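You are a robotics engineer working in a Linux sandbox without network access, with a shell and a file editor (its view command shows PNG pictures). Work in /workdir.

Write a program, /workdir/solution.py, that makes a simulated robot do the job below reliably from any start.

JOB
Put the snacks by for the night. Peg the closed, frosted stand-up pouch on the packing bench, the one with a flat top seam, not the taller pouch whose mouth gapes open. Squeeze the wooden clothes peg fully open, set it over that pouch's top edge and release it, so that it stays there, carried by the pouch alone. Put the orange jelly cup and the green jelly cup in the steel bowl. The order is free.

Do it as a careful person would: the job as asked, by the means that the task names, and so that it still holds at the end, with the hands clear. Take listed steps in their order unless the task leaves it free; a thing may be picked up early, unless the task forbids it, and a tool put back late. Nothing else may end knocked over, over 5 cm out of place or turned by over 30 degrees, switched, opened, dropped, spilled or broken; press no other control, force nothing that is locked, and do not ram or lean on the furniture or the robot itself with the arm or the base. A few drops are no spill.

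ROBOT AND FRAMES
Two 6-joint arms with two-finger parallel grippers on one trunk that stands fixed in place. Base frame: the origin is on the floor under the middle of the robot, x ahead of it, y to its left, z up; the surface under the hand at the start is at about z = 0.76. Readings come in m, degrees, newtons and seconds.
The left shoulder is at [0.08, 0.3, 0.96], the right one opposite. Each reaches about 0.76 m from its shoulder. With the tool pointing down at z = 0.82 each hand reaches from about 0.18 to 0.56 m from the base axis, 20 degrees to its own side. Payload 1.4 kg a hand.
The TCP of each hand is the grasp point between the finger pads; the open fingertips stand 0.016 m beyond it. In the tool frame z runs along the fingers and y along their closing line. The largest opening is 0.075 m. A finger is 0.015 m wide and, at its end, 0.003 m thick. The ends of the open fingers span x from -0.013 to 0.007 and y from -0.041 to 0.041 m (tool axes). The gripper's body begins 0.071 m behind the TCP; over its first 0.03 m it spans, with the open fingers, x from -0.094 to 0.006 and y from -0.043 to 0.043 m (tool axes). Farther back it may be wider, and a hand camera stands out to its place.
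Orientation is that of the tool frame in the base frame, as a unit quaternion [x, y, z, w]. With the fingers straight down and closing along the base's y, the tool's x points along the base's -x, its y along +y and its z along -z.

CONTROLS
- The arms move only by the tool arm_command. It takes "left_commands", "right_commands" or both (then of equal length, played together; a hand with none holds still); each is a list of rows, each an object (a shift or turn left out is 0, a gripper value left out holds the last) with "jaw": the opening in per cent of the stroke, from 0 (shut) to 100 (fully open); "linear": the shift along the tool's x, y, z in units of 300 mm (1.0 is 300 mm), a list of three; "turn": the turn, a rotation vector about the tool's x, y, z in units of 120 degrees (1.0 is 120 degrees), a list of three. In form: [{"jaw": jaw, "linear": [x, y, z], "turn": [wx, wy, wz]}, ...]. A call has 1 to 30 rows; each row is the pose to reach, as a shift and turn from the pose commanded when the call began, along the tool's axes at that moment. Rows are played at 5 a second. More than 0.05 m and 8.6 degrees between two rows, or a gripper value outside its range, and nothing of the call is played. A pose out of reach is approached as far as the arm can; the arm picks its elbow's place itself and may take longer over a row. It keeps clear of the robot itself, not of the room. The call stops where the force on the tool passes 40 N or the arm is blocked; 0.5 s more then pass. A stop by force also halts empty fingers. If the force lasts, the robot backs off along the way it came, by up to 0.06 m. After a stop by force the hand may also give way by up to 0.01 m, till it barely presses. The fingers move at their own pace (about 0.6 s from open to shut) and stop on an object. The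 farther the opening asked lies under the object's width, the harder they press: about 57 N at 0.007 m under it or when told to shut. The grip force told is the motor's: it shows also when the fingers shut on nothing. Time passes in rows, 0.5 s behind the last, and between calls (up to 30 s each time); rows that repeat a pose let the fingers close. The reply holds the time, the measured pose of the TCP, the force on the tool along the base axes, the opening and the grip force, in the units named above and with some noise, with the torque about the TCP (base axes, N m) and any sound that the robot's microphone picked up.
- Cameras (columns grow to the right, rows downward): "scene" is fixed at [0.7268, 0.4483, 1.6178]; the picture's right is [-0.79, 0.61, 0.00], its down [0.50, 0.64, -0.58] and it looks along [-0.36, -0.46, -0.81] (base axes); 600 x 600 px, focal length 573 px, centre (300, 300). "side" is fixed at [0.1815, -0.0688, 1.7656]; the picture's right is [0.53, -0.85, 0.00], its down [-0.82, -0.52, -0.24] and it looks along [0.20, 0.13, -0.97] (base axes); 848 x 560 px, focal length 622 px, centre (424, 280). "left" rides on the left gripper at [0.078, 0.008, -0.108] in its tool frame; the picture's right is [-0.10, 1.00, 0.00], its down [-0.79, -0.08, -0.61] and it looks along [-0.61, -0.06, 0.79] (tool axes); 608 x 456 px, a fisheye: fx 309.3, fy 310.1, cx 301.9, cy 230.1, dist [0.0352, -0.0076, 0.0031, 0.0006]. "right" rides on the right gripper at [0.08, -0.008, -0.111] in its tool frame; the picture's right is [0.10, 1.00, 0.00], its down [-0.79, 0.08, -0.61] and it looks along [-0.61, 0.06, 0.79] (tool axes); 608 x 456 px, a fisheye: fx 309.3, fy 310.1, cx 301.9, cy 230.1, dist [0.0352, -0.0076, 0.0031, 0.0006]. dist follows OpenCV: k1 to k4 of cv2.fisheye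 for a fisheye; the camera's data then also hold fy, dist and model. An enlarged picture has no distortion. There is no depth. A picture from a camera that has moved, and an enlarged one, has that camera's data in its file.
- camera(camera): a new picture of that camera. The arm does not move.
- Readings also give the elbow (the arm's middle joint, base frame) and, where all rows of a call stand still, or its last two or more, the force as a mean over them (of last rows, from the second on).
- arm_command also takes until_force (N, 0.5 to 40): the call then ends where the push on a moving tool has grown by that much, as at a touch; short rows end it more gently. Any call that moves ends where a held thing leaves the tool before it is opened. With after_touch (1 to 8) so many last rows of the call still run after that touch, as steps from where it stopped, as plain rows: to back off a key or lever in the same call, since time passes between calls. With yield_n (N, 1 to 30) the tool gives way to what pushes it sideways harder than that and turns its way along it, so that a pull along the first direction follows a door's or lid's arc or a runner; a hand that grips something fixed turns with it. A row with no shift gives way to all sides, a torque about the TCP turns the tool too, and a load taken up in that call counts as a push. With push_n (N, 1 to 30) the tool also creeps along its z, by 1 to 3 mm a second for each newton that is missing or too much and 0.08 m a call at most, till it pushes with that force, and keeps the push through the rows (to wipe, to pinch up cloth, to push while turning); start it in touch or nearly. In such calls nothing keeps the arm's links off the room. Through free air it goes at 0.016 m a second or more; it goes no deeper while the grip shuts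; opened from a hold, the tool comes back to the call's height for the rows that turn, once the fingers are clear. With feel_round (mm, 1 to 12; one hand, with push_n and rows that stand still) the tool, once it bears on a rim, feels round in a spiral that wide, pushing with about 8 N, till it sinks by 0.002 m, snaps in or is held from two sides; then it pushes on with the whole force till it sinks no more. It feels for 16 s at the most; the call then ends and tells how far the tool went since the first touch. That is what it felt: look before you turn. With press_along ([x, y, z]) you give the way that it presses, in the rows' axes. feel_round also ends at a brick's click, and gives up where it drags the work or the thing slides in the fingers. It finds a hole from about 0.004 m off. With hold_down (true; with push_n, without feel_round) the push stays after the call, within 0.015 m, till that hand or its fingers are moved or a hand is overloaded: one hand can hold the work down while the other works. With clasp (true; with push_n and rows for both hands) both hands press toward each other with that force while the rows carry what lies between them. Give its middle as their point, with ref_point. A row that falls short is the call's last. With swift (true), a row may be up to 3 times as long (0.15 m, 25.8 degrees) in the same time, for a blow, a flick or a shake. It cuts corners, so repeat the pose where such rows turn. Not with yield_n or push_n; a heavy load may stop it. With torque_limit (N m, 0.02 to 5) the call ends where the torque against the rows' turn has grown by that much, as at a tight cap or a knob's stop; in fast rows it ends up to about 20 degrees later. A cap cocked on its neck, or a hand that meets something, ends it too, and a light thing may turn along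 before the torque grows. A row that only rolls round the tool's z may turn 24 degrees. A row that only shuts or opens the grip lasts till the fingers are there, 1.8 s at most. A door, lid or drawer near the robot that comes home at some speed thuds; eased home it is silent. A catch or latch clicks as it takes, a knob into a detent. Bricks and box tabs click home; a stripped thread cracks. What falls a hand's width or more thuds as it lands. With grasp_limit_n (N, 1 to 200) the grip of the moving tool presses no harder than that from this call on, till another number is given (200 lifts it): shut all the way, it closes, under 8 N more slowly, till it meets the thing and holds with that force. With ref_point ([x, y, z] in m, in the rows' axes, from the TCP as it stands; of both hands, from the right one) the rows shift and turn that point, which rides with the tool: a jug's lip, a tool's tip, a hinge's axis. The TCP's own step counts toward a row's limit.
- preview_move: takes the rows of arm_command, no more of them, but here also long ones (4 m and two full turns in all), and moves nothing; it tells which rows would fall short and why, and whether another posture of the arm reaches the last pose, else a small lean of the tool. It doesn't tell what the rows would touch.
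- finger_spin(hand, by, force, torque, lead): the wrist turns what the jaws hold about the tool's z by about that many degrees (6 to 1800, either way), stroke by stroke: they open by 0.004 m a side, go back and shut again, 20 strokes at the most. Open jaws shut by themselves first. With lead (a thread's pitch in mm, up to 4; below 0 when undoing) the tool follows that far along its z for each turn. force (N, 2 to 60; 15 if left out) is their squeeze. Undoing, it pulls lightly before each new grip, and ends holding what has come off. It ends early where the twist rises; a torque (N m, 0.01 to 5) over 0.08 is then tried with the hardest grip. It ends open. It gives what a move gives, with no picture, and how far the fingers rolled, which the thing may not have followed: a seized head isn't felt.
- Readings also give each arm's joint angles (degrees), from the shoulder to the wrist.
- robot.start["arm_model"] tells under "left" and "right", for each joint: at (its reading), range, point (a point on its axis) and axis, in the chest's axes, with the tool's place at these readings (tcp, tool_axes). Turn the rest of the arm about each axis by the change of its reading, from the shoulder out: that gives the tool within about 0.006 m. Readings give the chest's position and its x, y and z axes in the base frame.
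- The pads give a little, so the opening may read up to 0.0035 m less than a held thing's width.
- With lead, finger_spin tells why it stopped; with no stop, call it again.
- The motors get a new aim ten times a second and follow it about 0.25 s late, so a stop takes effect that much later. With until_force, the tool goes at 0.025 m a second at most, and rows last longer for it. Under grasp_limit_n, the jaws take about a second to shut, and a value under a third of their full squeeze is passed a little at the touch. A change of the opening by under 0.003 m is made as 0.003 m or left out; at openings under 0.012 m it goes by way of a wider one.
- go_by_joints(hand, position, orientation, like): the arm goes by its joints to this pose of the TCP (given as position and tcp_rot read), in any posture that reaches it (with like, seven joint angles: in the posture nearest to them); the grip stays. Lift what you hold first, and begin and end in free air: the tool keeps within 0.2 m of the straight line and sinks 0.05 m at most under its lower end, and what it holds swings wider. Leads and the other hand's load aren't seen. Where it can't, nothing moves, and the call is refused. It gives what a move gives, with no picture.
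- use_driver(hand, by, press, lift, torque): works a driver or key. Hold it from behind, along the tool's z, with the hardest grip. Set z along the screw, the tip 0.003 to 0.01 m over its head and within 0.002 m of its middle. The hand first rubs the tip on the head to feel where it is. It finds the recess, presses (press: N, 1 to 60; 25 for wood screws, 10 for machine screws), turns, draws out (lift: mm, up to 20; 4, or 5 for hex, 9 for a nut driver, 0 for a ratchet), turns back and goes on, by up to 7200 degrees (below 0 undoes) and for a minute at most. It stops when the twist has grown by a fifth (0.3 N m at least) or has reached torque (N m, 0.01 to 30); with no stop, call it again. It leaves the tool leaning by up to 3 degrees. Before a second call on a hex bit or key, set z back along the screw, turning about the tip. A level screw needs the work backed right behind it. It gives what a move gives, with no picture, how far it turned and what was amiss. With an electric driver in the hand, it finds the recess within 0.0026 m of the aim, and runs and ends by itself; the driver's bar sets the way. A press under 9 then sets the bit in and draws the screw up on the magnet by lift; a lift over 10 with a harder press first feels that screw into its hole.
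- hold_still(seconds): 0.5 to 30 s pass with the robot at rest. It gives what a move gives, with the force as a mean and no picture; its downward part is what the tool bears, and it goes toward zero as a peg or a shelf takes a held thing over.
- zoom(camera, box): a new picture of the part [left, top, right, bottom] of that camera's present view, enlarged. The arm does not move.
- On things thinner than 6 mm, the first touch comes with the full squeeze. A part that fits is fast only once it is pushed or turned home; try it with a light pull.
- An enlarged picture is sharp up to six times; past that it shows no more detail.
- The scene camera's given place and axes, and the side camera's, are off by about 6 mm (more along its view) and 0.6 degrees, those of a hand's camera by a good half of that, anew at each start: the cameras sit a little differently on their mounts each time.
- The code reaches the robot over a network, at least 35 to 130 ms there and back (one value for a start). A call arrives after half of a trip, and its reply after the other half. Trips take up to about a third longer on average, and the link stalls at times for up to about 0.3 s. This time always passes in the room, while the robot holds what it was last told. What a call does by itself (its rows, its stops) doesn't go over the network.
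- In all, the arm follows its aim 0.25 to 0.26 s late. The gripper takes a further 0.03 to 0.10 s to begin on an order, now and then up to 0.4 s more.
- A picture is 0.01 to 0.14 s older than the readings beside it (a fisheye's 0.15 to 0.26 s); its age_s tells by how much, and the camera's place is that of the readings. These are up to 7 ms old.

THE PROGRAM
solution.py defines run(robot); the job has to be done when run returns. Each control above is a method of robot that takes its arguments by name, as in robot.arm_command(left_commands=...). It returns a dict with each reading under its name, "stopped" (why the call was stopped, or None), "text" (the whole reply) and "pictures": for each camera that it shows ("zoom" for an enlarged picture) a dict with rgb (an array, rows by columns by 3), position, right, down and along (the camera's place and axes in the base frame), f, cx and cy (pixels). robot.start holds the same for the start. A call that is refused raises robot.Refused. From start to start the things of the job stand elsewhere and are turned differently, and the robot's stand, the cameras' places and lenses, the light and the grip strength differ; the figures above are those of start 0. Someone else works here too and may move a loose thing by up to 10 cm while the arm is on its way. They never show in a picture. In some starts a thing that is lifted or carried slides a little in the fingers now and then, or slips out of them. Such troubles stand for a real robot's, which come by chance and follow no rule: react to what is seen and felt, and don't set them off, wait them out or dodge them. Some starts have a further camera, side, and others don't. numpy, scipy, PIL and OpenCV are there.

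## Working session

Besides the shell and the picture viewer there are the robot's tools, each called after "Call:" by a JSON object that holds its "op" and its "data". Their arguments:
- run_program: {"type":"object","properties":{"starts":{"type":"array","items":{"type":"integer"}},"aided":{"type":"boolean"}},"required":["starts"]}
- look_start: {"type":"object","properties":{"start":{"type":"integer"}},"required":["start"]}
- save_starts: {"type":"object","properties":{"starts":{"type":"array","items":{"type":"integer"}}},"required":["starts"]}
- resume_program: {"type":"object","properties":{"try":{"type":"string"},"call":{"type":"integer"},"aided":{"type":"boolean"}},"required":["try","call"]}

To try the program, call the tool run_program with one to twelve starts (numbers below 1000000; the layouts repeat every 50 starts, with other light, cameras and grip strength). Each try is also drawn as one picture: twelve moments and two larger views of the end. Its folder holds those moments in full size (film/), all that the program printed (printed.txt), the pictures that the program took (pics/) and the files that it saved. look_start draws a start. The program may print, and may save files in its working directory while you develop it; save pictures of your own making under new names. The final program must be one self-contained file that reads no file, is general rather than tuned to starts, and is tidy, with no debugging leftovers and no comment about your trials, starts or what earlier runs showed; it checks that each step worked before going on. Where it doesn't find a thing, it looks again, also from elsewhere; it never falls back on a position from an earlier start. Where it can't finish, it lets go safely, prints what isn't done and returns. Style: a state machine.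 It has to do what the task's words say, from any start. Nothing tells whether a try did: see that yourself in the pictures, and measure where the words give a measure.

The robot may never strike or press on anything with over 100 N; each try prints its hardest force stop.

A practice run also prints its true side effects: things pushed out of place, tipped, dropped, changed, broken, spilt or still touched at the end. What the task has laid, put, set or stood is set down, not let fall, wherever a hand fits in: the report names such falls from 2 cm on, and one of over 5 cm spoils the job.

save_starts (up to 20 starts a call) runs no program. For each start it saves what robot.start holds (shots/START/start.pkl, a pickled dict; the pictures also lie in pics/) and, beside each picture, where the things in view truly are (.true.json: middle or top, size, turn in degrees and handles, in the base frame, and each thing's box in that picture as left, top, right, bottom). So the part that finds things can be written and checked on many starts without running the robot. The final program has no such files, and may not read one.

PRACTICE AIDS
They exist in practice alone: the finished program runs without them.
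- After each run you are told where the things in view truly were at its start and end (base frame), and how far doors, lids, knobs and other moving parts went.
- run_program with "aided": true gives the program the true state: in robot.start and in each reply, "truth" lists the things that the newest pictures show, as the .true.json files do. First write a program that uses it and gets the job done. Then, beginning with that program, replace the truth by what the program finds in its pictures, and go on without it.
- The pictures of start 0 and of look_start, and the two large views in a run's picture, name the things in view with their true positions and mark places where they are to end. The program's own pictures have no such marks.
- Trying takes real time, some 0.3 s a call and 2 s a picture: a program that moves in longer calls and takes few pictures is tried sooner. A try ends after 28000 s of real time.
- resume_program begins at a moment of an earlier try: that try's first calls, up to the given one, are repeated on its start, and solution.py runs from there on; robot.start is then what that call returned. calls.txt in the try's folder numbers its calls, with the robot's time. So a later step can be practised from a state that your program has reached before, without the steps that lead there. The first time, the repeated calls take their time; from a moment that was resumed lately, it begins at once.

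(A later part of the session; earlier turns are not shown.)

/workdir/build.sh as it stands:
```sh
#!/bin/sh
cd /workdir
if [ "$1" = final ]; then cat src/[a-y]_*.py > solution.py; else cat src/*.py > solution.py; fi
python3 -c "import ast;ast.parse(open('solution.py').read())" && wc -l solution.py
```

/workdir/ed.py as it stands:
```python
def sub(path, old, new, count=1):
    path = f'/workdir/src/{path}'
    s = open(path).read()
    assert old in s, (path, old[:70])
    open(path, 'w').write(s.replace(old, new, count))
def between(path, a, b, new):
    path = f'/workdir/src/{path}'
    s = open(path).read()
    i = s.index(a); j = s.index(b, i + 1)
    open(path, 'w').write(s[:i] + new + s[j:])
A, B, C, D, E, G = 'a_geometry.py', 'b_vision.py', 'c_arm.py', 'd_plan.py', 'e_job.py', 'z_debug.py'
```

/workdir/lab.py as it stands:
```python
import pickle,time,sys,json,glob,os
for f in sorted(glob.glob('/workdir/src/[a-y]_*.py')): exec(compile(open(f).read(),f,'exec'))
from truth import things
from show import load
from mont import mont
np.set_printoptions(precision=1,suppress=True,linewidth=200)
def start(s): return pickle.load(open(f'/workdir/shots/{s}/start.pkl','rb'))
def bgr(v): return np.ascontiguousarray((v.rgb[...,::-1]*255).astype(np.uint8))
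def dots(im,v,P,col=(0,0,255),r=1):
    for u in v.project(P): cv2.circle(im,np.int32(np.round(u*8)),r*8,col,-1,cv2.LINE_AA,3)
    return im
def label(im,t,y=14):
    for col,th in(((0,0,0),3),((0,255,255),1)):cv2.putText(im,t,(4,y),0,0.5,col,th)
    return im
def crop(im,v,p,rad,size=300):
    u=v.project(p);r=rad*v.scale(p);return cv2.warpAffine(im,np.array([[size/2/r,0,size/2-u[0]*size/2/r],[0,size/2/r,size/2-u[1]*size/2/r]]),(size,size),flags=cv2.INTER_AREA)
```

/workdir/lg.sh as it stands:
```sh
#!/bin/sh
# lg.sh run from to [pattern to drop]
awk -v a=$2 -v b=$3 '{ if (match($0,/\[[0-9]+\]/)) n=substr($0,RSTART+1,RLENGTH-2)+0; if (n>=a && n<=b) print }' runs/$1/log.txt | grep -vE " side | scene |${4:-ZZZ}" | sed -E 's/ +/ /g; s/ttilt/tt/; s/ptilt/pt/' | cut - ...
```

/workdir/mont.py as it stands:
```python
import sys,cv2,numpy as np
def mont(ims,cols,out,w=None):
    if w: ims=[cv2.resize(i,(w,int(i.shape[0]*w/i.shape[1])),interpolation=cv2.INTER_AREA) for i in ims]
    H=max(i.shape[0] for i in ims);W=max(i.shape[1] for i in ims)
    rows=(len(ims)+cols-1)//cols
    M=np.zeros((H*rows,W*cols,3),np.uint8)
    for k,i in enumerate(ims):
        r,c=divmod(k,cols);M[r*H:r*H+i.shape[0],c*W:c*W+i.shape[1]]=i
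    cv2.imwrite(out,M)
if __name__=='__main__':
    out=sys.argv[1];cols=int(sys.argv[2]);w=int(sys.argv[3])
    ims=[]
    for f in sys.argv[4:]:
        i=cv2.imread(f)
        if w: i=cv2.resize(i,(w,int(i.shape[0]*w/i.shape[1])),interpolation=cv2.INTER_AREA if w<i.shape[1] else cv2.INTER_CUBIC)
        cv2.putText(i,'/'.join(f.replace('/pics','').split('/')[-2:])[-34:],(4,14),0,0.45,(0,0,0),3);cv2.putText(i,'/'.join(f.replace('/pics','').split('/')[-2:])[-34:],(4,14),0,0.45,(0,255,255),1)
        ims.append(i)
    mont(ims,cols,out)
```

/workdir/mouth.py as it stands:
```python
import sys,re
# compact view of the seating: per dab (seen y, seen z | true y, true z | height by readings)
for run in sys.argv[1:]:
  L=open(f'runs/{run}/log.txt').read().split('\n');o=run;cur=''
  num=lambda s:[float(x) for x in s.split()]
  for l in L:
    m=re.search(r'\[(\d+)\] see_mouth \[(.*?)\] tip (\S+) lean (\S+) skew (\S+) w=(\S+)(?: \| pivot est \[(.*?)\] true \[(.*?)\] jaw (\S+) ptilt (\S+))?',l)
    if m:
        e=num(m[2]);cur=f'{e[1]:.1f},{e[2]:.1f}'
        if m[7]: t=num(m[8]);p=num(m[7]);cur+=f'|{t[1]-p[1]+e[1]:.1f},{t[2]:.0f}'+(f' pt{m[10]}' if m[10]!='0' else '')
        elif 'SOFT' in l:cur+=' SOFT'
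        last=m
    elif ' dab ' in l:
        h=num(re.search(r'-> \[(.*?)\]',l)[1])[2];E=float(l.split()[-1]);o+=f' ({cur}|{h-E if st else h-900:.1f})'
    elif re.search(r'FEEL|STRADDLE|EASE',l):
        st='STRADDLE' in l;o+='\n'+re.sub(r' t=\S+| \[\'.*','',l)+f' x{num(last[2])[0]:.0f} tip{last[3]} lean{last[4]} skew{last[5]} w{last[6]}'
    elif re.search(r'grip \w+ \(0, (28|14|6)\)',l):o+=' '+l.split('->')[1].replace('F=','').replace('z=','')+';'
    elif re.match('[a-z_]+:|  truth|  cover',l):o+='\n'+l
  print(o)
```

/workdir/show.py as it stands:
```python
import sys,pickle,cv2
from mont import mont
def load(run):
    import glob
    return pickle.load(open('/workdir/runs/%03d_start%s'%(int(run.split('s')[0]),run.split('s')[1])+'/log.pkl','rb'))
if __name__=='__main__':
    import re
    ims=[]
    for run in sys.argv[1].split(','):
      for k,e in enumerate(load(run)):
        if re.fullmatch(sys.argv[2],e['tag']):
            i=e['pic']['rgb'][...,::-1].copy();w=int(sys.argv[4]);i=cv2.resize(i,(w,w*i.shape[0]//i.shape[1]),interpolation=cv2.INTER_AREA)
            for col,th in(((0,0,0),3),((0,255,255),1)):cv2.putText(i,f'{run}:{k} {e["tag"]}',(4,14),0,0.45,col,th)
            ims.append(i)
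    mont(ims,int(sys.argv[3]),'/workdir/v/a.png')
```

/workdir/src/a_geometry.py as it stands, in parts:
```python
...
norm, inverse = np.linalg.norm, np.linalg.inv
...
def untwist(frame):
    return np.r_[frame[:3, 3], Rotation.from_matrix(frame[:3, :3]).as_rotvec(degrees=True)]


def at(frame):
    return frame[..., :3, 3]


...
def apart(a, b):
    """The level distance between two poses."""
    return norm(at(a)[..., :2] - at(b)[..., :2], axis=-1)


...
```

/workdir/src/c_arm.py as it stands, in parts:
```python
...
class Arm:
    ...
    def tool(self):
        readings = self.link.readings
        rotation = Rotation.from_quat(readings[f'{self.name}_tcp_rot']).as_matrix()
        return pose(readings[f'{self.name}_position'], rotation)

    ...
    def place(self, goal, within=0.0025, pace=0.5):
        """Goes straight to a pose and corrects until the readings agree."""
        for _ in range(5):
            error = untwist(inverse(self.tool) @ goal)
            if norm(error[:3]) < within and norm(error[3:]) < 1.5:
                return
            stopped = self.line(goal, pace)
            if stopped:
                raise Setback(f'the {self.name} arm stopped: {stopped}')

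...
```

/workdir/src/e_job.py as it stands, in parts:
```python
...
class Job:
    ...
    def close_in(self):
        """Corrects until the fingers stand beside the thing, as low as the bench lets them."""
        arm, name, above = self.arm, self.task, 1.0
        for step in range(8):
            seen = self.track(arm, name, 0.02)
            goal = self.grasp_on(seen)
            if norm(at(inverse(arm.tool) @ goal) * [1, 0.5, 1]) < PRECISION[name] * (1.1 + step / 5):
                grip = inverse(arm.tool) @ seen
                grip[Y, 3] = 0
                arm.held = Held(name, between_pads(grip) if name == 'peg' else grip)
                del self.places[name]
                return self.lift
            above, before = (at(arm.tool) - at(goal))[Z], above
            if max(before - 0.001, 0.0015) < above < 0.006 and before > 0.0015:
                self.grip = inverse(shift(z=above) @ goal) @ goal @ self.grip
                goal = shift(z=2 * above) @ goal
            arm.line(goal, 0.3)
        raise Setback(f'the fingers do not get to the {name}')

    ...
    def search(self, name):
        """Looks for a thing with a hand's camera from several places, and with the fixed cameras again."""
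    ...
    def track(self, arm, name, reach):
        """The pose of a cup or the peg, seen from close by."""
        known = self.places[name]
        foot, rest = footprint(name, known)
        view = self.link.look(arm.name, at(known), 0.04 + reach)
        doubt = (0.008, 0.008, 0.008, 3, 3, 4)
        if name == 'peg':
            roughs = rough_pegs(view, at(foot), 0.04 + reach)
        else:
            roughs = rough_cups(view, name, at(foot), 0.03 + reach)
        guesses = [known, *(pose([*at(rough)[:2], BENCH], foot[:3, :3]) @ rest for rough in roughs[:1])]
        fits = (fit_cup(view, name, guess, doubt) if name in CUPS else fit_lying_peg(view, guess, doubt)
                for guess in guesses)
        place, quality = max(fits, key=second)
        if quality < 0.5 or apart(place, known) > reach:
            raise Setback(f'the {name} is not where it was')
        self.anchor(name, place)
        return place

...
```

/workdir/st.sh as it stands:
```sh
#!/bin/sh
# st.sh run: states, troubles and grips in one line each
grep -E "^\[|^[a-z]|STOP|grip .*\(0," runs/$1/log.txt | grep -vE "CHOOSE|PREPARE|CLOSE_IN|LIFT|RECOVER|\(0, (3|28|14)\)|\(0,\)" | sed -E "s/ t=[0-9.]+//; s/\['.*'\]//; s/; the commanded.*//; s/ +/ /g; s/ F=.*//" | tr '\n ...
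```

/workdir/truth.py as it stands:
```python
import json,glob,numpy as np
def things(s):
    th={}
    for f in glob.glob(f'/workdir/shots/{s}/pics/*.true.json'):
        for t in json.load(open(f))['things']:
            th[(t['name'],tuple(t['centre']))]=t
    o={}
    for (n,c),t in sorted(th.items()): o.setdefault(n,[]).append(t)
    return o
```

```bash
cd /workdir; cat > p1.py <<'E'
from ed import *
sub(E, """        if quality < 0.5 or apart(place, known) > reach:
""", """        level = rest[Z, :3] @ place[Z, :3] > 0.97
        if quality < 0.5 or not level or apart(place, known) > reach:
""")
sub(E, """            if max(before - 0.001, 0.0015) < above < 0.006 and before > 0.0015:
""", """            if min(above, before) > 0.0015 and above > before - 0.001:
                if above > 0.006:
                    break
""")
sub(C, '''        """Goes straight to a pose and corrects until the readings agree."""
        for _ in range(5):
            error = untwist(inverse(self.tool) @ goal)
            if norm(error[:3]) < within and norm(error[3:]) < 1.5:
                return
''', '''        """Goes straight to a pose and corrects until the readings agree, or something bears the tool."""
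        above = np.inf
        for _ in range(5):
            error = untwist(inverse(self.tool) @ goal)
            above, before = (at(self.tool) - at(goal))[Z], above
            if norm(error[:3]) < within and norm(error[3:]) < 1.5 or 0.004 < 0.85 * before < above:
                return
''')
E
python3 p1.py; ./build.sh; rm -f todo.txt
```

```text
1835 solution.py
```

Call:
{"op": "run_program", "data": {"starts": [207,408,363], "aided": true}}

```text
start 207: the program ran to its end; ended at 1118 s after 616 calls; force stops 0; side effects: none; picture: runs/105_start207/film.png
truly, at the start (base frame, m): clothes peg jaw middle [0.363, 0.069, 0.769], turned to -0.0 degrees (shut 0.0, open 12.0); clothes peg middle [0.367, 0.071, 0.763], turned -151.0 degrees; green wafer roll pouch middle [0.485, 0.106, 0.84], turned 63.0 degrees; jelly cup middle [0.306, 0.134, 0.771], turned -79.0 degrees; steel mixing bowl middle [0.578, -0.192, 0.805], turned -129.0 degrees; jelly cup middle [0.354, -0.072, 0.771], turned -92.0 degrees; memo pad middle [0.579, 0.28, 0.764], turned -110.0 degrees; clear wrapper middle [0.621, 0.311, 0.76], its own corners [[0.588, 0.349, 0.76], [0.58, 0.28, 0.76], [0.655, 0.272, 0.76], [0.662, 0.341, 0.76]], 100% lying open; sealer arm middle [0.713, -0.42, 0.902], turned to -0.0 degrees (shut 0.0, open 20.0); heat sealer middle [0.73, -0.42, 0.809], turned -90.0 degrees; tea carton flap middle [0.727, 0.162, 0.768], turned to 52.0 degrees (shut 0.0, open 88.0); foil tea packet middle [0.795, 0.167, 0.77], turned 94.0 degrees; tea carton middle [0.793, 0.167, 0.772], turned 94.0 degrees
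truly, at the end (base frame, m): clothes peg jaw middle [0.364, -0.062, 0.765], turned to -0.0 degrees (shut 0.0, open 12.0); clothes peg middle [0.367, -0.055, 0.765], turned -56.0 degrees; green wafer roll pouch middle [0.485, 0.106, 0.839]; jelly cup middle [0.56, -0.177, 0.775], turned -173.0 degrees; steel mixing bowl middle [0.578, -0.192, 0.805], turned -129.0 degrees; jelly cup middle [0.571, -0.211, 0.775], turned -71.0 degrees; sealer timer dial middle [0.561, -0.415, 0.791], turned to 0.0 degrees (shut 0.0, open 240.0); memo pad middle [0.579, 0.28, 0.764], turned -110.0 degrees; sealer arm middle [0.713, -0.42, 0.902], turned to -0.0 degrees (shut 0.0, open 20.0); clear wrapper middle [0.621, 0.311, 0.76], its own corners [[0.588, 0.349, 0.76], [0.58, 0.28, 0.76], [0.655, 0.272, 0.76], [0.662, 0.341, 0.76]], 100% lying open
truly, parts that move: clothes peg jaw turns from 0 (shut) to 12 (open) degrees: -0 at the start, -0 to 12 on the way, -0 at the end; sealer arm turns from 0 (shut) to 20 (open) degrees: -0 at the start, -0 to -0 on the way, -0 at the end; tea carton flap turns from 0 (shut) to 88 (open) degrees: 52 at the start, 52 to 52 on the way, 52 at the end; sealer timer dial turns from 0 (shut) to 240 (open) degrees: 0 at the start, 0 to 0 on the way, 0 at the end
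ot to be felt
ease: the seam is not between the peg's jaws
feel_edge: the pouch's top edge is not to be felt
take: the peg is not where it was
take: the peg is not where it was
take: the peg is not where it was
take: the peg is not where it was
take: the peg is not where it was
take: the peg is not where it was
close_in: the peg is not where it was
take: the peg is not where it was
take: the peg is not where it was
close_in: the fingers do not get to the peg
Not done: the peg on the closed pouch

start 408: the program ran to its end; ended at 363 s after 219 calls; force stops 0; side effects: none; picture: runs/105_start408/film.png
truly, at the start (base frame, m): clothes peg jaw middle [0.32, 0.02, 0.769], turned to -0.0 degrees (shut 0.0, open 12.0); clothes peg middle [0.316, 0.018, 0.763], turned 21.0 degrees; green wafer roll pouch middle [0.57, 0.057, 0.84], turned 125.0 degrees; jelly cup middle [0.357, 0.099, 0.771], turned 71.0 degrees; steel mixing bowl middle [0.68, -0.196, 0.805], turned -1.0 degrees; jelly cup middle [0.458, -0.302, 0.771], turned -19.0 degrees; memo pad middle [0.579, 0.23, 0.764], turned -110.0 degrees; sealer timer dial middle [0.561, -0.465, 0.791], turned to 0.0 degrees (shut 0.0, open 240.0); clear wrapper middle [0.621, 0.261, 0.76], its own corners [[0.588, 0.299, 0.76], [0.58, 0.23, 0.76], [0.655, 0.222, 0.76], [0.662, 0.291, 0.76]], 100% lying open; sealer arm middle [0.713, -0.47, 0.902], turned to -0.0 degrees (shut 0.0, open 20.0); heat sealer middle [0.73, -0.47, 0.809], turned -90.0 degrees; tea carton flap middle [0.727, 0.112, 0.768], turned to 52.0 degrees (shut 0.0, open 88.0)
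truly, at the end (base frame, m): clothes peg jaw middle [0.553, 0.067, 0.95], turned to 6.8 degrees (shut 0.0, open 12.0); clothes peg middle [0.558, 0.07, 0.955], turned 82.0 degrees; green wafer roll pouch middle [0.571, 0.057, 0.84], turned 126.0 degrees; jelly cup middle [0.678, -0.217, 0.775], turned 52.0 degrees; steel mixing bowl middle [0.68, -0.196, 0.805], turned -1.0 degrees; jelly cup middle [0.662, -0.177, 0.775], turned -18.0 degrees; sealer timer dial middle [0.561, -0.465, 0.791], turned to 0.0 degrees (shut 0.0, open 240.0); memo pad middle [0.579, 0.23, 0.764], turned -110.0 degrees; clear wrapper middle [0.621, 0.261, 0.76], its own corners [[0.588, 0.299, 0.76], [0.58, 0.23, 0.76], [0.655, 0.222, 0.76], [0.662, 0.291, 0.76]], 100% lying open; sealer arm middle [0.713, -0.47, 0.902], turned to -0.0 degrees (shut 0.0, open 20.0)
truly, parts that move: clothes peg jaw turns from 0 (shut) to 12 (open) degrees: -0 at the start, -0 to 12 on the way, 6.8 at the end; sealer timer dial turns from 0 (shut) to 240 (open) degrees: 0 at the start, 0 to 0 on the way, 0 at the end; sealer arm turns from 0 (shut) to 20 (open) degrees: -0 at the start, -0 to -0 on the way, -0 at the end; tea carton flap turns from 0 (shut) to 88 (open) degrees: 52 at the start, 52 to 52 on the way, 52 at the end
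All done.

start 363: the program ran to its end; ended at 445 s after 254 calls; force stops 0; side effects: jelly cup was let fall 3 cm into its place; picture: runs/105_start363/film.png
truly, at the start (base frame, m): clothes peg jaw middle [0.394, -0.039, 0.769], turned to -0.0 degrees (shut 0.0, open 12.0); clothes peg middle [0.392, -0.034, 0.763], turned -71.0 degrees; green wafer roll pouch middle [0.541, 0.08, 0.84], turned -28.0 degrees; jelly cup middle [0.502, 0.185, 0.771], turned 155.0 degrees; steel mixing bowl middle [0.761, -0.149, 0.805], turned -120.0 degrees; jelly cup middle [0.478, -0.247, 0.771], turned 105.0 degrees; sealer timer dial middle [0.611, -0.365, 0.791], turned to 0.0 degrees (shut 0.0, open 240.0); memo pad middle [0.629, 0.33, 0.764], turned -110.0 degrees; clear wrapper middle [0.671, 0.361, 0.76], its own corners [[0.638, 0.399, 0.76], [0.63, 0.33, 0.76], [0.705, 0.322, 0.76], [0.712, 0.391, 0.76]], 100% lying open; sealer arm middle [0.763, -0.37, 0.902], turned to -0.0 degrees (shut 0.0, open 20.0); heat sealer middle [0.78, -0.37, 0.809], turned -90.0 degrees; tea carton flap middle [0.777, 0.212, 0.768], turned to 52.0 degrees (shut 0.0, open 88.0)
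truly, at the end (base frame, m): clothes peg jaw middle [0.518, 0.089, 0.948], turned to 6.1 degrees (shut 0.0, open 12.0); clothes peg middle [0.52, 0.095, 0.953], turned 83.0 degrees; green wafer roll pouch middle [0.541, 0.08, 0.84], turned -28.0 degrees; jelly cup middle [0.741, -0.156, 0.775], turned -31.0 degrees; steel mixing bowl middle [0.76, -0.148, 0.805], turned -118.0 degrees; jelly cup middle [0.719, -0.134, 0.784], turned 149.0 degrees; sealer timer dial middle [0.611, -0.365, 0.791], turned to 0.0 degrees (shut 0.0, open 240.0); memo pad middle [0.629, 0.33, 0.764], turned -110.0 degrees; clear wrapper middle [0.671, 0.361, 0.76], its own corners [[0.638, 0.399, 0.76], [0.63, 0.33, 0.76], [0.705, 0.322, 0.76], [0.712, 0.391, 0.76]], 100% lying open; sealer arm middle [0.763, -0.37, 0.902], turned to -0.0 degrees (shut 0.0, open 20.0)
truly, parts that move: clothes peg jaw turns from 0 (shut) to 12 (open) degrees: -0 at the start, -0 to 12 on the way, 6.1 at the end; sealer timer dial turns from 0 (shut) to 240 (open) degrees: 0 at the start, 0 to 0 on the way, 0 at the end; sealer arm turns from 0 (shut) to 20 (open) degrees: -0 at the start, -0 to -0 on the way, -0 at the end; tea carton flap turns from 0 (shut) to 88 (open) degrees: 52 at the start, 52 to 52 on the way, 52 at the end
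take: the peg is not where it was
All done.
```

```bash
cd /workdir; ./st.sh 105_start207 | cut -c1-1800; python3 mouth.py 105_start207 | cut -c1-600 | head -14
```

```text
no side|[9] INSPECT None|[17] TAKE right| [26] grip right (0, 18) -> 0.027|[27] PUT_IN_BOWL right|[46] INSPECT right|[53] TAKE right| [62] grip right (0, 18) -> 0.0267|[63] PUT_IN_BOWL right|[81] INSPECT right|[88] TAKE right|close_in: the peg is not where it was|[108] INSPECT left|[115] TAKE right| [126] grip right (0, 200) -> 0.0087|[127] RELAY right|[140] INSPECT right|[147] TAKE right|take: the peg is not where it was|[154] INSPECT right|[161] TAKE right|take: the peg is not where it was|[168] INSPECT right|[175] TAKE right| [186] grip right (0, 200) -> 0.0075|[191] APPROACH right|[193] HOVER right|[207] FEEL_EDGE right|feel_edge: the pouch's top edge is not to be felt|[251] INSPECT right|[258] TAKE right| [269] grip right (0, 200) -> 0.0078|[274] APPROACH right|[276] HOVER right|[289] FEEL_EDGE right|[314] STRADDLE right|[323] EASE right| [325] grip right (0, 6) -> 0.0111|ease: the seam is not between the peg's jaws|[343] INSPECT right|[350] TAKE right| [360] grip right (0, 200) -> 0.0075|[365] APPROACH right|[367] HOVER right|[379] FEEL_EDGE right|feel_edge: the pouch's top edge is not to be felt|[423] INSPECT right|[431] TAKE right|take: the peg is not where it was|[438] INSPECT right|[445] TAKE right|take: the peg is not where it was|[452] INSPECT right|[459] TAKE right|take: the peg is not where it was|[466] INSPECT right|[474] TAKE right|take: the peg is not where it was|[482] INSPECT left|[489] TAKE right|take: the peg is not where it was|[496] INSPECT right|[503] TAKE right|take: the peg is not where it was|[510] INSPECT right|[517] TAKE right|close_in: the peg is not where it was|[530]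 INSPECT right|[537] TAKE right|take: the peg is not where it was|[545] INSPECT left|[552] TAKE right|take: the peg is not where it was|[559] INSPECT right|[566] TAKE right|cl
105_start207
close_in: the peg is not where it was
take: the peg is not where it was
take: the peg is not where it was  0.0078 29.0 771.3;  0.0078 29.0 771.4;  0.0078 27.2 959.7;  0.0078 29.1 959.2;
[207] FEEL_EDGE x-45 tip0.3 lean-0.6 skew-0.8 w0.0078 (8.7,7.1 SOFT|25.3) (8.0,6.5 SOFT|24.3) (7.3,4.9 SOFT|23.4) (7.4,2.5 SOFT|21.8) (5.7,0.9 SOFT|20.4) (5.4,2.0 SOFT|21.0) (5.6,-1.3 SOFT|17.0) (8.5,-4.2 SOFT|14.5) (5.2,-4.1 SOFT|15.3) (4.6,-3.5 SOFT|13.8) (5.1,-5.7 SOFT|12.7) (2.7,-8.6 SOFT|9.8) (8.4,-10.6 SOFT|7.9)
feel_edge: the pouch's top edge is not to be felt  0.0081 29.1 770.4;  0.0081 29.1 770.5;  0.0078 26.7 961.7;  0.0078 29.1 961.5;
[289] FEEL_EDGE x-45 tip-0.0 lean0.9 skew0.3 w0.0078 (10.1,7.4 SOFT|27.0) (9.4,5.4 SOFT|25.2) (7.7,5.4 SOFT|25.9) (7.0,3.4 SOFT|23.5) (6.2,1.6 SOFT|21.6) (5.5,0.7 SOFT|21.1) (5.6,-2.0 SOFT|17.4) (5.6,-2.5 SOFT|16.2) (5.4,-3.9 SOFT|13.1) (4.5,-6.3 SOFT|12.3) (5.5,-5.8 SOFT|12.8) (5.5,-6.1 SOFT|12.5)
[314] STRADDLE x-21 tip1.5 lean-1.5 skew-0.1 w0.0078 (-0.5,-2.9 SOFT|-1.8) (1.5,-6.2 SOFT|-0.2) (-0.3,-6.0 SOFT|0.5) (-0.9,-8.1 SOFT|-2.8)
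[323] EASE x-22 tip1.7 lean-2.1 skew0.7 w0.0078  0.0081 17.4 909.6;  0.0111 8.0 910.4;  0.0078 27.1 910.3;  0.0078 29.3 910.2;
ease: the seam is not between the peg's jaws  0.0081 29.4 770.7;  0.0081 29.1 770.7;  0.0081 26.5 957.9;  0.0081 28.9 957.3;
[379] FEEL_EDGE x-45 tip-0.1 lean0.8 skew-0.5 w0.0081 (5.8,8.0 SOFT|24.7) (5.7,6.6 SOFT|27.9) (6.9,3.4 SOFT|23.6) (9.8,0.9 SOFT|21.5) (8.7,2.2 SOFT|22.0) (7.7,-0.4 SOFT|18.9) (5.6,-0.2 SOFT|15.6) (5.5,-1.2 SOFT|17.8) (5.2,-2.8 SOFT|15.8) (5.4,-5.0 SOFT|14.3) (3.4,-4.4 SOFT|10.6) (7.7,-9.0 SOFT|10.3) (7.3,-9.8 SOFT|9.7)
feel_edge: the pouch's top edge is not to be felt
take: the peg is not where it was
take: the peg is not where it was
```

```bash
cd /workdir; grep " pouch q=" runs/105_start207/log.txt | head -14 | sed -E 's/ +/ /g' | cut -c1-120; ./lg.sh 105_start207 81 160 "fork|vantage" 170 | awk 'NR<=75'
```

```text
 [6] #3 scene pouch q=1.00 at [490.1 102.8 861. ] err [ 5.1 -3.2 -3.5] yaw -0.1 ttilt 0
 [12] #8 scene pouch q=1.00 at [490.2 102.6 861.2] err [ 5.2 -3.4 -3.3] yaw -0.2 ttilt 0
 [40] #23 scene pouch q=1.00 at [485.4 100.2 861.1] err [ 0.4 -5.8 -3.4] yaw -0.1 ttilt 0
 [44] #27 scene pouch q=1.00 at [485.4 100.2 861. ] err [ 0.4 -5.8 -3.5] yaw -0.2 ttilt 0
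 [49] #31 scene pouch q=1.00 at [485.6 100. 861.3] err [ 0.6 -6. -3.2] yaw -0.1 ttilt 0
 [77] #44 scene pouch q=1.00 at [486.4 103.4 861.1] err [ 1.4 -2.6 -3.4] yaw -0.2 ttilt 0
 [80] #47 scene pouch q=1.00 at [486.3 103.4 861. ] err [ 1.3 -2.6 -3.5] yaw -0.2 ttilt 0
 [84] #50 scene pouch q=1.00 at [486.2 103.6 860.9] err [ 1.2 -2.4 -3.6] yaw -0.2 ttilt 0
 [107] #66 scene pouch q=1.00 at [487.2 103.2 862.9]
 [111] #69 scene pouch q=1.00 at [487.1 103.2 862.8]
 [139] #81 scene pouch q=1.00 at [487. 103.9 863.1]
 [143] #84 scene pouch q=1.00 at [487. 103.9 863.2]
 [153] #90 scene pouch q=1.00 at [487. 104. 863.]
 [157] #93 scene pouch q=1.00 at [487.2 103.8 863.3]
[81] t=109.7 INSPECT ['peg'] right
 [81] choose_taker right
 [87] #52 right peg q=0.78 at [365.9 74.6 753.5] err [ -1.1 3.6 -12.5] yaw 177.8 tt 0 intool [ 38.4 -4.2 221.8] up [ 1.9 -0.5 57.3]
 [87] trim_cameras [-4.8 2.4 0. ]
[88] t=117.2 TAKE ['peg'] right
 [88] onto_bench left 0.07
 [88] onto_bench left -0.74
 [88] onto_bench right -0.72
 [90] grip left (0.028,) -> 0.0279 F=0.1
 [92] #53 left peg q=0.74 at [377.9 57. 769.4] err [ 10.9 -14. 3.4] yaw -177.3 tt 0 intool [ 17.4 -19.3 60.8] up [ 5.3 56.7 6.4]
 [92] #54 left peg q=0.77 at [378. 56.9 769.1] err [ 11. -14.1 3.1] yaw -177.2 tt 0 intool [ 17.5 -19.4 61.1] up [ 5.4 56.7 6. ]
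 [93] line left left [ 0.9 2.4 0.5 0. -0. -0.3] F=[-3.4, 2.9, -0.1] w=0.0279
 [94] #55 left peg q=0.71 at [382.2 61. 760.1] err [ 15.2 -10. -5.9] yaw -177.4 tt 0 intool [19.2 6.1 69.5] up [ 8.4 56.2 -7.7]
 [94] #56 left peg q=0.68 at [397.3 66.4 753.2] err [ 30.3 -4.6 -12.8] yaw -178.5 tt 0 intool [ 9.3 4.5 83.8] up [ 3.1 56.8 6.9]
 [95] line left left [ 2. -2.8 0.9 0.2 0.1 -0.1] F=[-1.8, 1.6, 2.1] w=0.0279
 [96] line left left [-0.7 0.6 -0.4 0. 0.1 0.2] F=[0.0, 0.5, 0.9] w=0.0279
[96] t=137.8 CLOSE_IN ['peg'] left
 [97] #57 left peg q=0.67 at [387.5 67.4 764.8] err [20.5 -3.6 -1.2] yaw -179.9 tt 0 intool [ 8.3 6.2 28.4] up [-1.7 56.9 6.7]
 [97] #58 left peg q=0.67 at [387.5 67.3 764.8] err [20.5 -3.7 -1.2] yaw -179.9 tt 0 intool [ 8.3 6.2 28.3] up [-1.7 56.9 6.7]
 [98] line left left [-3.9 4.3 9.6 -0.5 -1.1 -1.2] F=[-6.5, -1.4, 10.3] w=0.0279
 [99] #59 left peg q=0.67 at [394.8 72.2 763.5] err [27.8 1.2 -2.5] yaw 179.6 tt 0 intool [ 8.9 4.8 21.6] up [-5.2 56.9 4.9]
 [99] #60 left peg q=0.66 at [396.8 73. 762.6] err [29.8 2. -3.4] yaw 179.5 tt 0 intool [ 7.3 4.8 23.4] up [-5.4 56.9 3.7]
 [100] line left left [-10.7 3.9 14.2 -0.9 -3.2 -1. ] F=[-14.1, 1.8, 17.6] w=0.0279
 [101] #61 left peg q=0.62 at [398.6 74.7 761.2] err [31.6 3.7 -4.8] yaw 177.3 tt 0 intool [ 6.1 4.8 24.5] up [-8.6 56.4 5.2]
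 [101] #62 left peg q=0.64 at [388. 71.2 766.4] err [21. 0.2 0.4] yaw 177.7 tt 0 intool [13.5 5. 14.6] up [-7.8 56.3 7.3]
 [102] line left left [-6.4 4.7 8.6 -0.5 -2.5 0.1] F=[-13.0, -2.9, 26.7] w=0.0279
 [103] #63 left peg q=0.66 at [380.5 70.7 772. ] err [13.5 -0.3 6. ] yaw 175.6 tt 0 intool [17.3 5.3 5.2] up [-11.1 54.9 12.3]
 [103] #64 left peg q=0.64 at [390.9 73.3 765.5] err [23.9 2.3 -0.5] yaw 176.8 tt 0 intool [11.1 4.8 16.2] up [-9.1 56.2 6.4]
close_in: the peg is not where it was
[103] t=146.9 RECOVER ['peg'] left
 [104] line left left [ 16.5 -7.9 -36.3 1.6 6.3 2.1] F=[-0.2, 0.2, -2.3] w=0.0279
[105] t=154.5 CHOOSE ['peg'] left
[108] t=154.5 INSPECT ['peg'] left
 [108] choose_taker right
 [114] #71 right peg q=0.85 at [366.3 75.6 752.6] err [ -0.7 4.6 -13.4] yaw 177.8 tt 0 intool [ 38.5 -5. 222.6] up [ 2.6 -0.2 57.2]
 [114] trim_cameras [-5.1 3.4 0. ]
[115] t=160.0 TAKE ['peg'] right
 [115] onto_bench left -2.78
 [115] onto_bench left -1.37
 [115] onto_bench right -0.49
 [116] grip right (0.028,) -> 0.0279 F=0.0
 [118] #72 right peg q=0.67 at [379.4 71.6 748.6] err [ 12.4 0.6 -17.4] yaw -4.7 tt 0 intool [-5.7 -6.5 97.6] up [24.2 2.7 51.9]
 [118] #73 right peg q=0.91 at [377.5 72.5 757.2] err [10.5 1.5 -8.8] yaw -1.4 tt 0 intool [-7.4 -5.9 88.9] up [ 9. 1.1 56.6]
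 [119] line right left [-0.3 1.2 -0.6 -0.3 -0.3 -0.1] F=[-3.0, -4.4, 0.5] w=0.0279
 [120] #74 right peg q=0.95 at [374.3 72.3 759.5] err [ 7.3 1.3 -6.5] yaw -0.5 tt 0 intool [-0.7 3.5 68.8] up [10.2 -1.5 56.4]
 [120] #75 right peg q=0.98 at [373.8 72.1 760.5] err [ 6.8 1.1 -5.5] yaw -0.5 tt 0 intool [-0.5 3.5 67.7] up [ 9.8 -1. 56.4]
 [121] line right left [ 3.3 0.6 2.1 0.4 0.8 -0.1] F=[-0.9, 0.2, 2.1] w=0.0279
 [122] line right left [-2.4 -0.8 -1.4 -0.1 -0.4 0.2] F=[-2.9, -2.9, 0.9] w=0.0279
[122] t=176.6 CLOSE_IN ['peg'] right
 [123] #76 right peg q=1.00 at [369.2 74.1 769.1] err [2.2 3.1 3.1] yaw 0.8 tt 0 intool [-4.3 3.7 31.8] up [-0.4 0.1 57.3]
 [123] #77 right peg q=1.00 at [369.3 74.1 769. ] err [2.3 3.1 3. ] yaw 0.8 tt 0 intool [-4.4 3.7 31.8] up [-0.4 0.1 57.3]
 [124] line right left [-0.5 -0.7 -0.7 0.4 -0. -0.1] F=[-2.4, -3.4, 0.7] w=0.0279
 [125] #78 right peg q=1.00 at [368.9 73.8 768. ] err [1.9 2.8 2. ] yaw 0.8 tt 0 intool [-5.4 0.3 22.3] up [-0.2 0.2 57.3]
 [125] #79 right peg q=1.00 at [368.8 73.8 768.1] err [1.8 2.8 2.1] yaw 0.8 tt 0 intool [-5.3 0.3 22.1] up [-0.1 0.3 57.3]
[125] t=178.9 LIFT ['peg'] right
 [126] grip right (0, 200) -> 0.0087 F=55.0 z=768.3
 [127] line right left [-1.9 1.4 -2.7 -0.1 -0.4 0. ] F=[0.8, 0.5, -1.7] w=0.0087
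[127] t=183.3 RELAY ['peg'] right
 [127] onto_bench right -0.46
 [130] line right left [ 1.2 -1.2 -0.4 0.4 0.2 -0.1] F=[-1.0, -0.1, 3.5] w=0.0087
 [131] line right left [-1.1 0.2 0. -0.1 -0. -0. ] F=[-1.5, 0.0, 3.1] w=0.0087
 [132] line right left [ 0.2 5.5 -0.1 -1.1 -0.1 0.3] F=[-1.8, -0.3, 3.7] w=0.0087
 [133] grip right (0.021,) -> 0.0207 F=0.1 z=769.9
 [134] line right left [ 0.6 -3.6 -0.1 0.8 0.1 -0.4] F=[0.1, 2.1, -2.7] w=0.0207
 [135] line right left [-0.5 -3.7 -0.9 0.3 -0.4 -0.3] F=[-0.3, 1.2, -2.8] w=0.0207
[137] t=215.0 CHOOSE ['peg'] right
[140] t=215.0 INSPECT ['peg'] right
 [140] choose_taker right
 [146] #86 right peg q=0.68 at [ 275.1 -100.5 786.4] err [-104.9 -62.5 18.4] yaw 143.3 tt 90 intool [ 79. 31.3 130.5] up [-2.6 -5.2 57. ]
[147] t=219.8 TAKE ['peg'] right
 [148] grip right (0.028,) -> 0.0276 F=0.0
 [150] #87 right peg q=0.48 at [274.3 -75.2 760.5] err [-105.7 -37.2 -7.5] yaw 143.8 tt 90 intool [32.6 -2.1 93. ] up [-5. 56.6 -7.4]
 [150] #88 right peg q=0.26 at [280.8 -88. 734.6] err [-99.2 -50. -33.4] yaw 152.4 tt 90 intool [ 8.5 4. 108.9] up [ 2.8 56.3 -10.1]
take: the peg is not where it was
[150] t=230.5 RECOVER ['peg'] right
```

```bash
cd /workdir/runs/105_start207; python3 ../../mont.py ../../v/m.png 4 380 fit052*.jpg fit054*.jpg fit059*.jpg fit072*.jpg fit086*.jpg $(grep -B3 "take: the peg is not" log.txt | grep -oE "#[0-9]+ right peg" | tail -9 | awk 'NR%3==0{printf "fit%03d*.jpg ", substr($1,2)}'); ./../../lg.sh 2>/dev/null; cd /workdir; ./lg.sh 105_start207 423 480 "vantage|choose_t|trim|grip|CHOOSE|RECOVER" 150 | head -40
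```

```text
[423] t=827.7 INSPECT ['peg'] right
 [430] #284 right peg q=0.87 at [275.4 -91.3 766.4] err [-83.6 -86.3 -1.6] yaw 122.7 tt 90 intool [ 81.2 -27.4 146.9] up [-0.2 0.6 57.3]
 fork -0.050
 fork 0.050
 fork 0.062
 fork -0.062
[431] t=832.4 TAKE ['peg'] right
 [434] #285 right peg q=0.41 at [274.5 -77.9 750.7] err [-84.5 -72.9 -17.3] yaw 123.3 tt 90 intool [18.2 0.3 93.9] up [ 7.9 55.9 9.8]
 [434] #286 right peg q=0.47 at [274.7 -64.7 749.6] err [-84.3 -59.7 -18.4] yaw 123.3 tt 90 intool [ 29. 0.8 101.6] up [-6.6 56.6 -6. ]
take: the peg is not where it was
[438] t=848.4 INSPECT ['peg'] right
 [444] #293 right peg q=0.88 at [274.7 -89.4 762.5] err [-84.3 -84.4 -5.5] yaw 122.7 tt 90 intool [ 80.5 -26.3 154. ] up [-0.6 -0.1 57.3]
 fork 0.032
 fork -0.032
 fork 0.050
 fork -0.050
[445] t=853.1 TAKE ['peg'] right
 [448] #294 right peg q=0.42 at [276.5 -88.2 735.8] err [-82.5 -83.2 -32.2] yaw 122.7 tt 90 intool [ -0.4 1.9 100.7] up [ -0.2 56. -12. ]
 [448] #295 right peg q=0.22 at [ 282.3 -137.4 731.8] err [ -76.7 -132.4 -36.2] yaw 114.1 tt 90 intool [-45. 6.9 79.4] up [ 2.3 56.4 10.1]
take: the peg is not where it was
[452] t=868.6 INSPECT ['peg'] right
 [458] #302 right peg q=0.90 at [275.3 -86. 766.6] err [-83.7 -81. -1.4] yaw 122.6 tt 90 intool [ 80. -21.8 153.9] up [ 1.1 1.7 57.3]
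 fork -0.046
 fork 0.046
 fork 0.136
 fork -0.136
[459] t=874.2 TAKE ['peg'] right
 [462] #303 right peg q=0.39 at [274.2 -79.1 764.5] err [-84.8 -74.1 -3.5] yaw 123.1 tt 90 intool [19. -0.9 79.4] up [-0.1 55. 16.1]
 [462] #304 right peg q=0.44 at [273.7 -78.2 772.6] err [-85.3 -73.2 4.6] yaw 123.2 tt 90 intool [23.9 -1.3 72.9] up [ -0.9 56.2 -11. ]
take: the peg is not where it was
[466] t=889.4 INSPECT ['peg'] right
 [472] #311 right peg q=0.23 at [273.1 76.1 760.7] err [-85.9 81.1 -7.3] yaw 123.5 tt 90 intool [ 27.2 85.3 263.3] up [ 17.2 -10. 53.7]
 [473] #312 right peg q=0.77 at [276.3 -12.9 797. ] err [-82.7 -7.9 29. ] yaw 124.6 tt 90 intool [ 48.3 48. 177.2] up [-23.8 3.1 52. ]
 fork 0.016
 fork -0.016
 fork -0.024
 fork 0.024
[474] t=894.4 TAKE ['peg'] right
 [474] onto_bench left 0.22
 [474] onto_bench right -0.37
```

View /workdir/v/m.png

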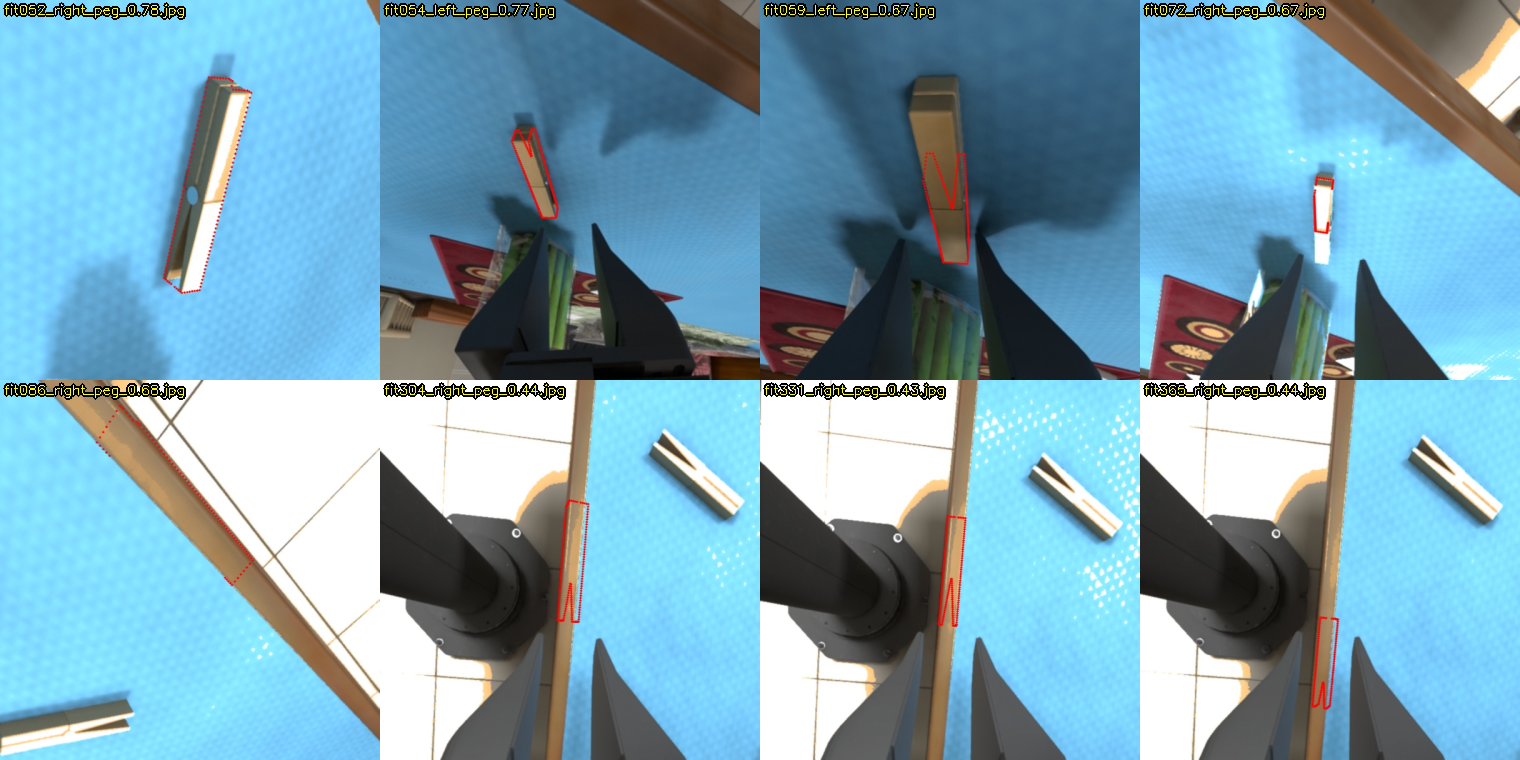

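```bash
cd /workdir; cat > t65.py <<'E'
from lab import *
import re,collections
R=collections.defaultdict(float)
for run in sorted(glob.glob('runs/09[3-9]_start*')+glob.glob('runs/10*_start*')):
    st=''
    if '207' in run or not os.path.exists(run+'/log.txt'): continue
    for l in open(run+'/log.txt'):
        m=re.match(r'\[\d+\] t=\S+ (\w+)',l)
        if m: st=m[1]
        m=re.search(r'\[(\d+)\] #\d+ (left|right) (peg|green|orange) q=(\S+)',l)
        if m and st in('TAKE','CLOSE_IN','INSPECT'): k=(st=='INSPECT',m[3]=='peg',run[5:],m[1]);R[k]=max(R[k],float(m[4]))
for i in (0,1):
  for p in (1,0):
    q=sorted((v,k[2],k[3]) for k,v in R.items() if k[:2]==(i,p))
    print('inspect'*i or 'track','peg'*p or 'cup',len(q),q[:9],np.percentile([x[0]*100 for x in q],(5,10,50)))
E
python3 t65.py
```

```text
track peg 411 [(0.83, '098_start26', '142'), (0.9, '098_start25', '155'), (0.9, '098_start26', '167'), (0.91, '095_start111', '165'), (0.91, '095_start111', '175'), (0.91, '098_start26', '134'), (0.91, '098_start26', '136'), (0.91, '098_start26', '138'), (0.91, '098_start26', '140')] [94. 95. 98.]
track cup 199 [(0.75, '096_start22', '27'), (0.79, '098_start22', '26'), (0.82, '095_start69', '23'), (0.82, '105_start363', '24'), (0.83, '095_start111', '24'), (0.83, '096_start23', '25'), (0.83, '098_start22', '24'), (0.83, '099_start202', '26'), (0.83, '099_start203', '24')] [83.9 86.  94. ]
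inspect peg 79 [(0.63, '096_start20', '108'), (0.67, '098_start24', '140'), (0.77, '100_start209', '52'), (0.85, '100_start208', '17'), (0.85, '105_start408', '87'), (0.86, '095_start112', '146'), (0.87, '099_start204', '167'), (0.87, '099_start206', '173'), (0.88, '094_start114', '231')] [85.  87.8 94. ]
inspect cup 50 [(0.87, '099_start205', '17'), (0.88, '099_start205', '58'), (0.9, '098_start24', '105'), (0.9, '105_start408', '53'), (0.91, '095_start111', '89'), (0.91, '105_start408', '17'), (0.92, '095_start112', '60'), (0.92, '095_start69', '55'), (0.92, '099_start206', '36')] [90.  91.  96.5]
```

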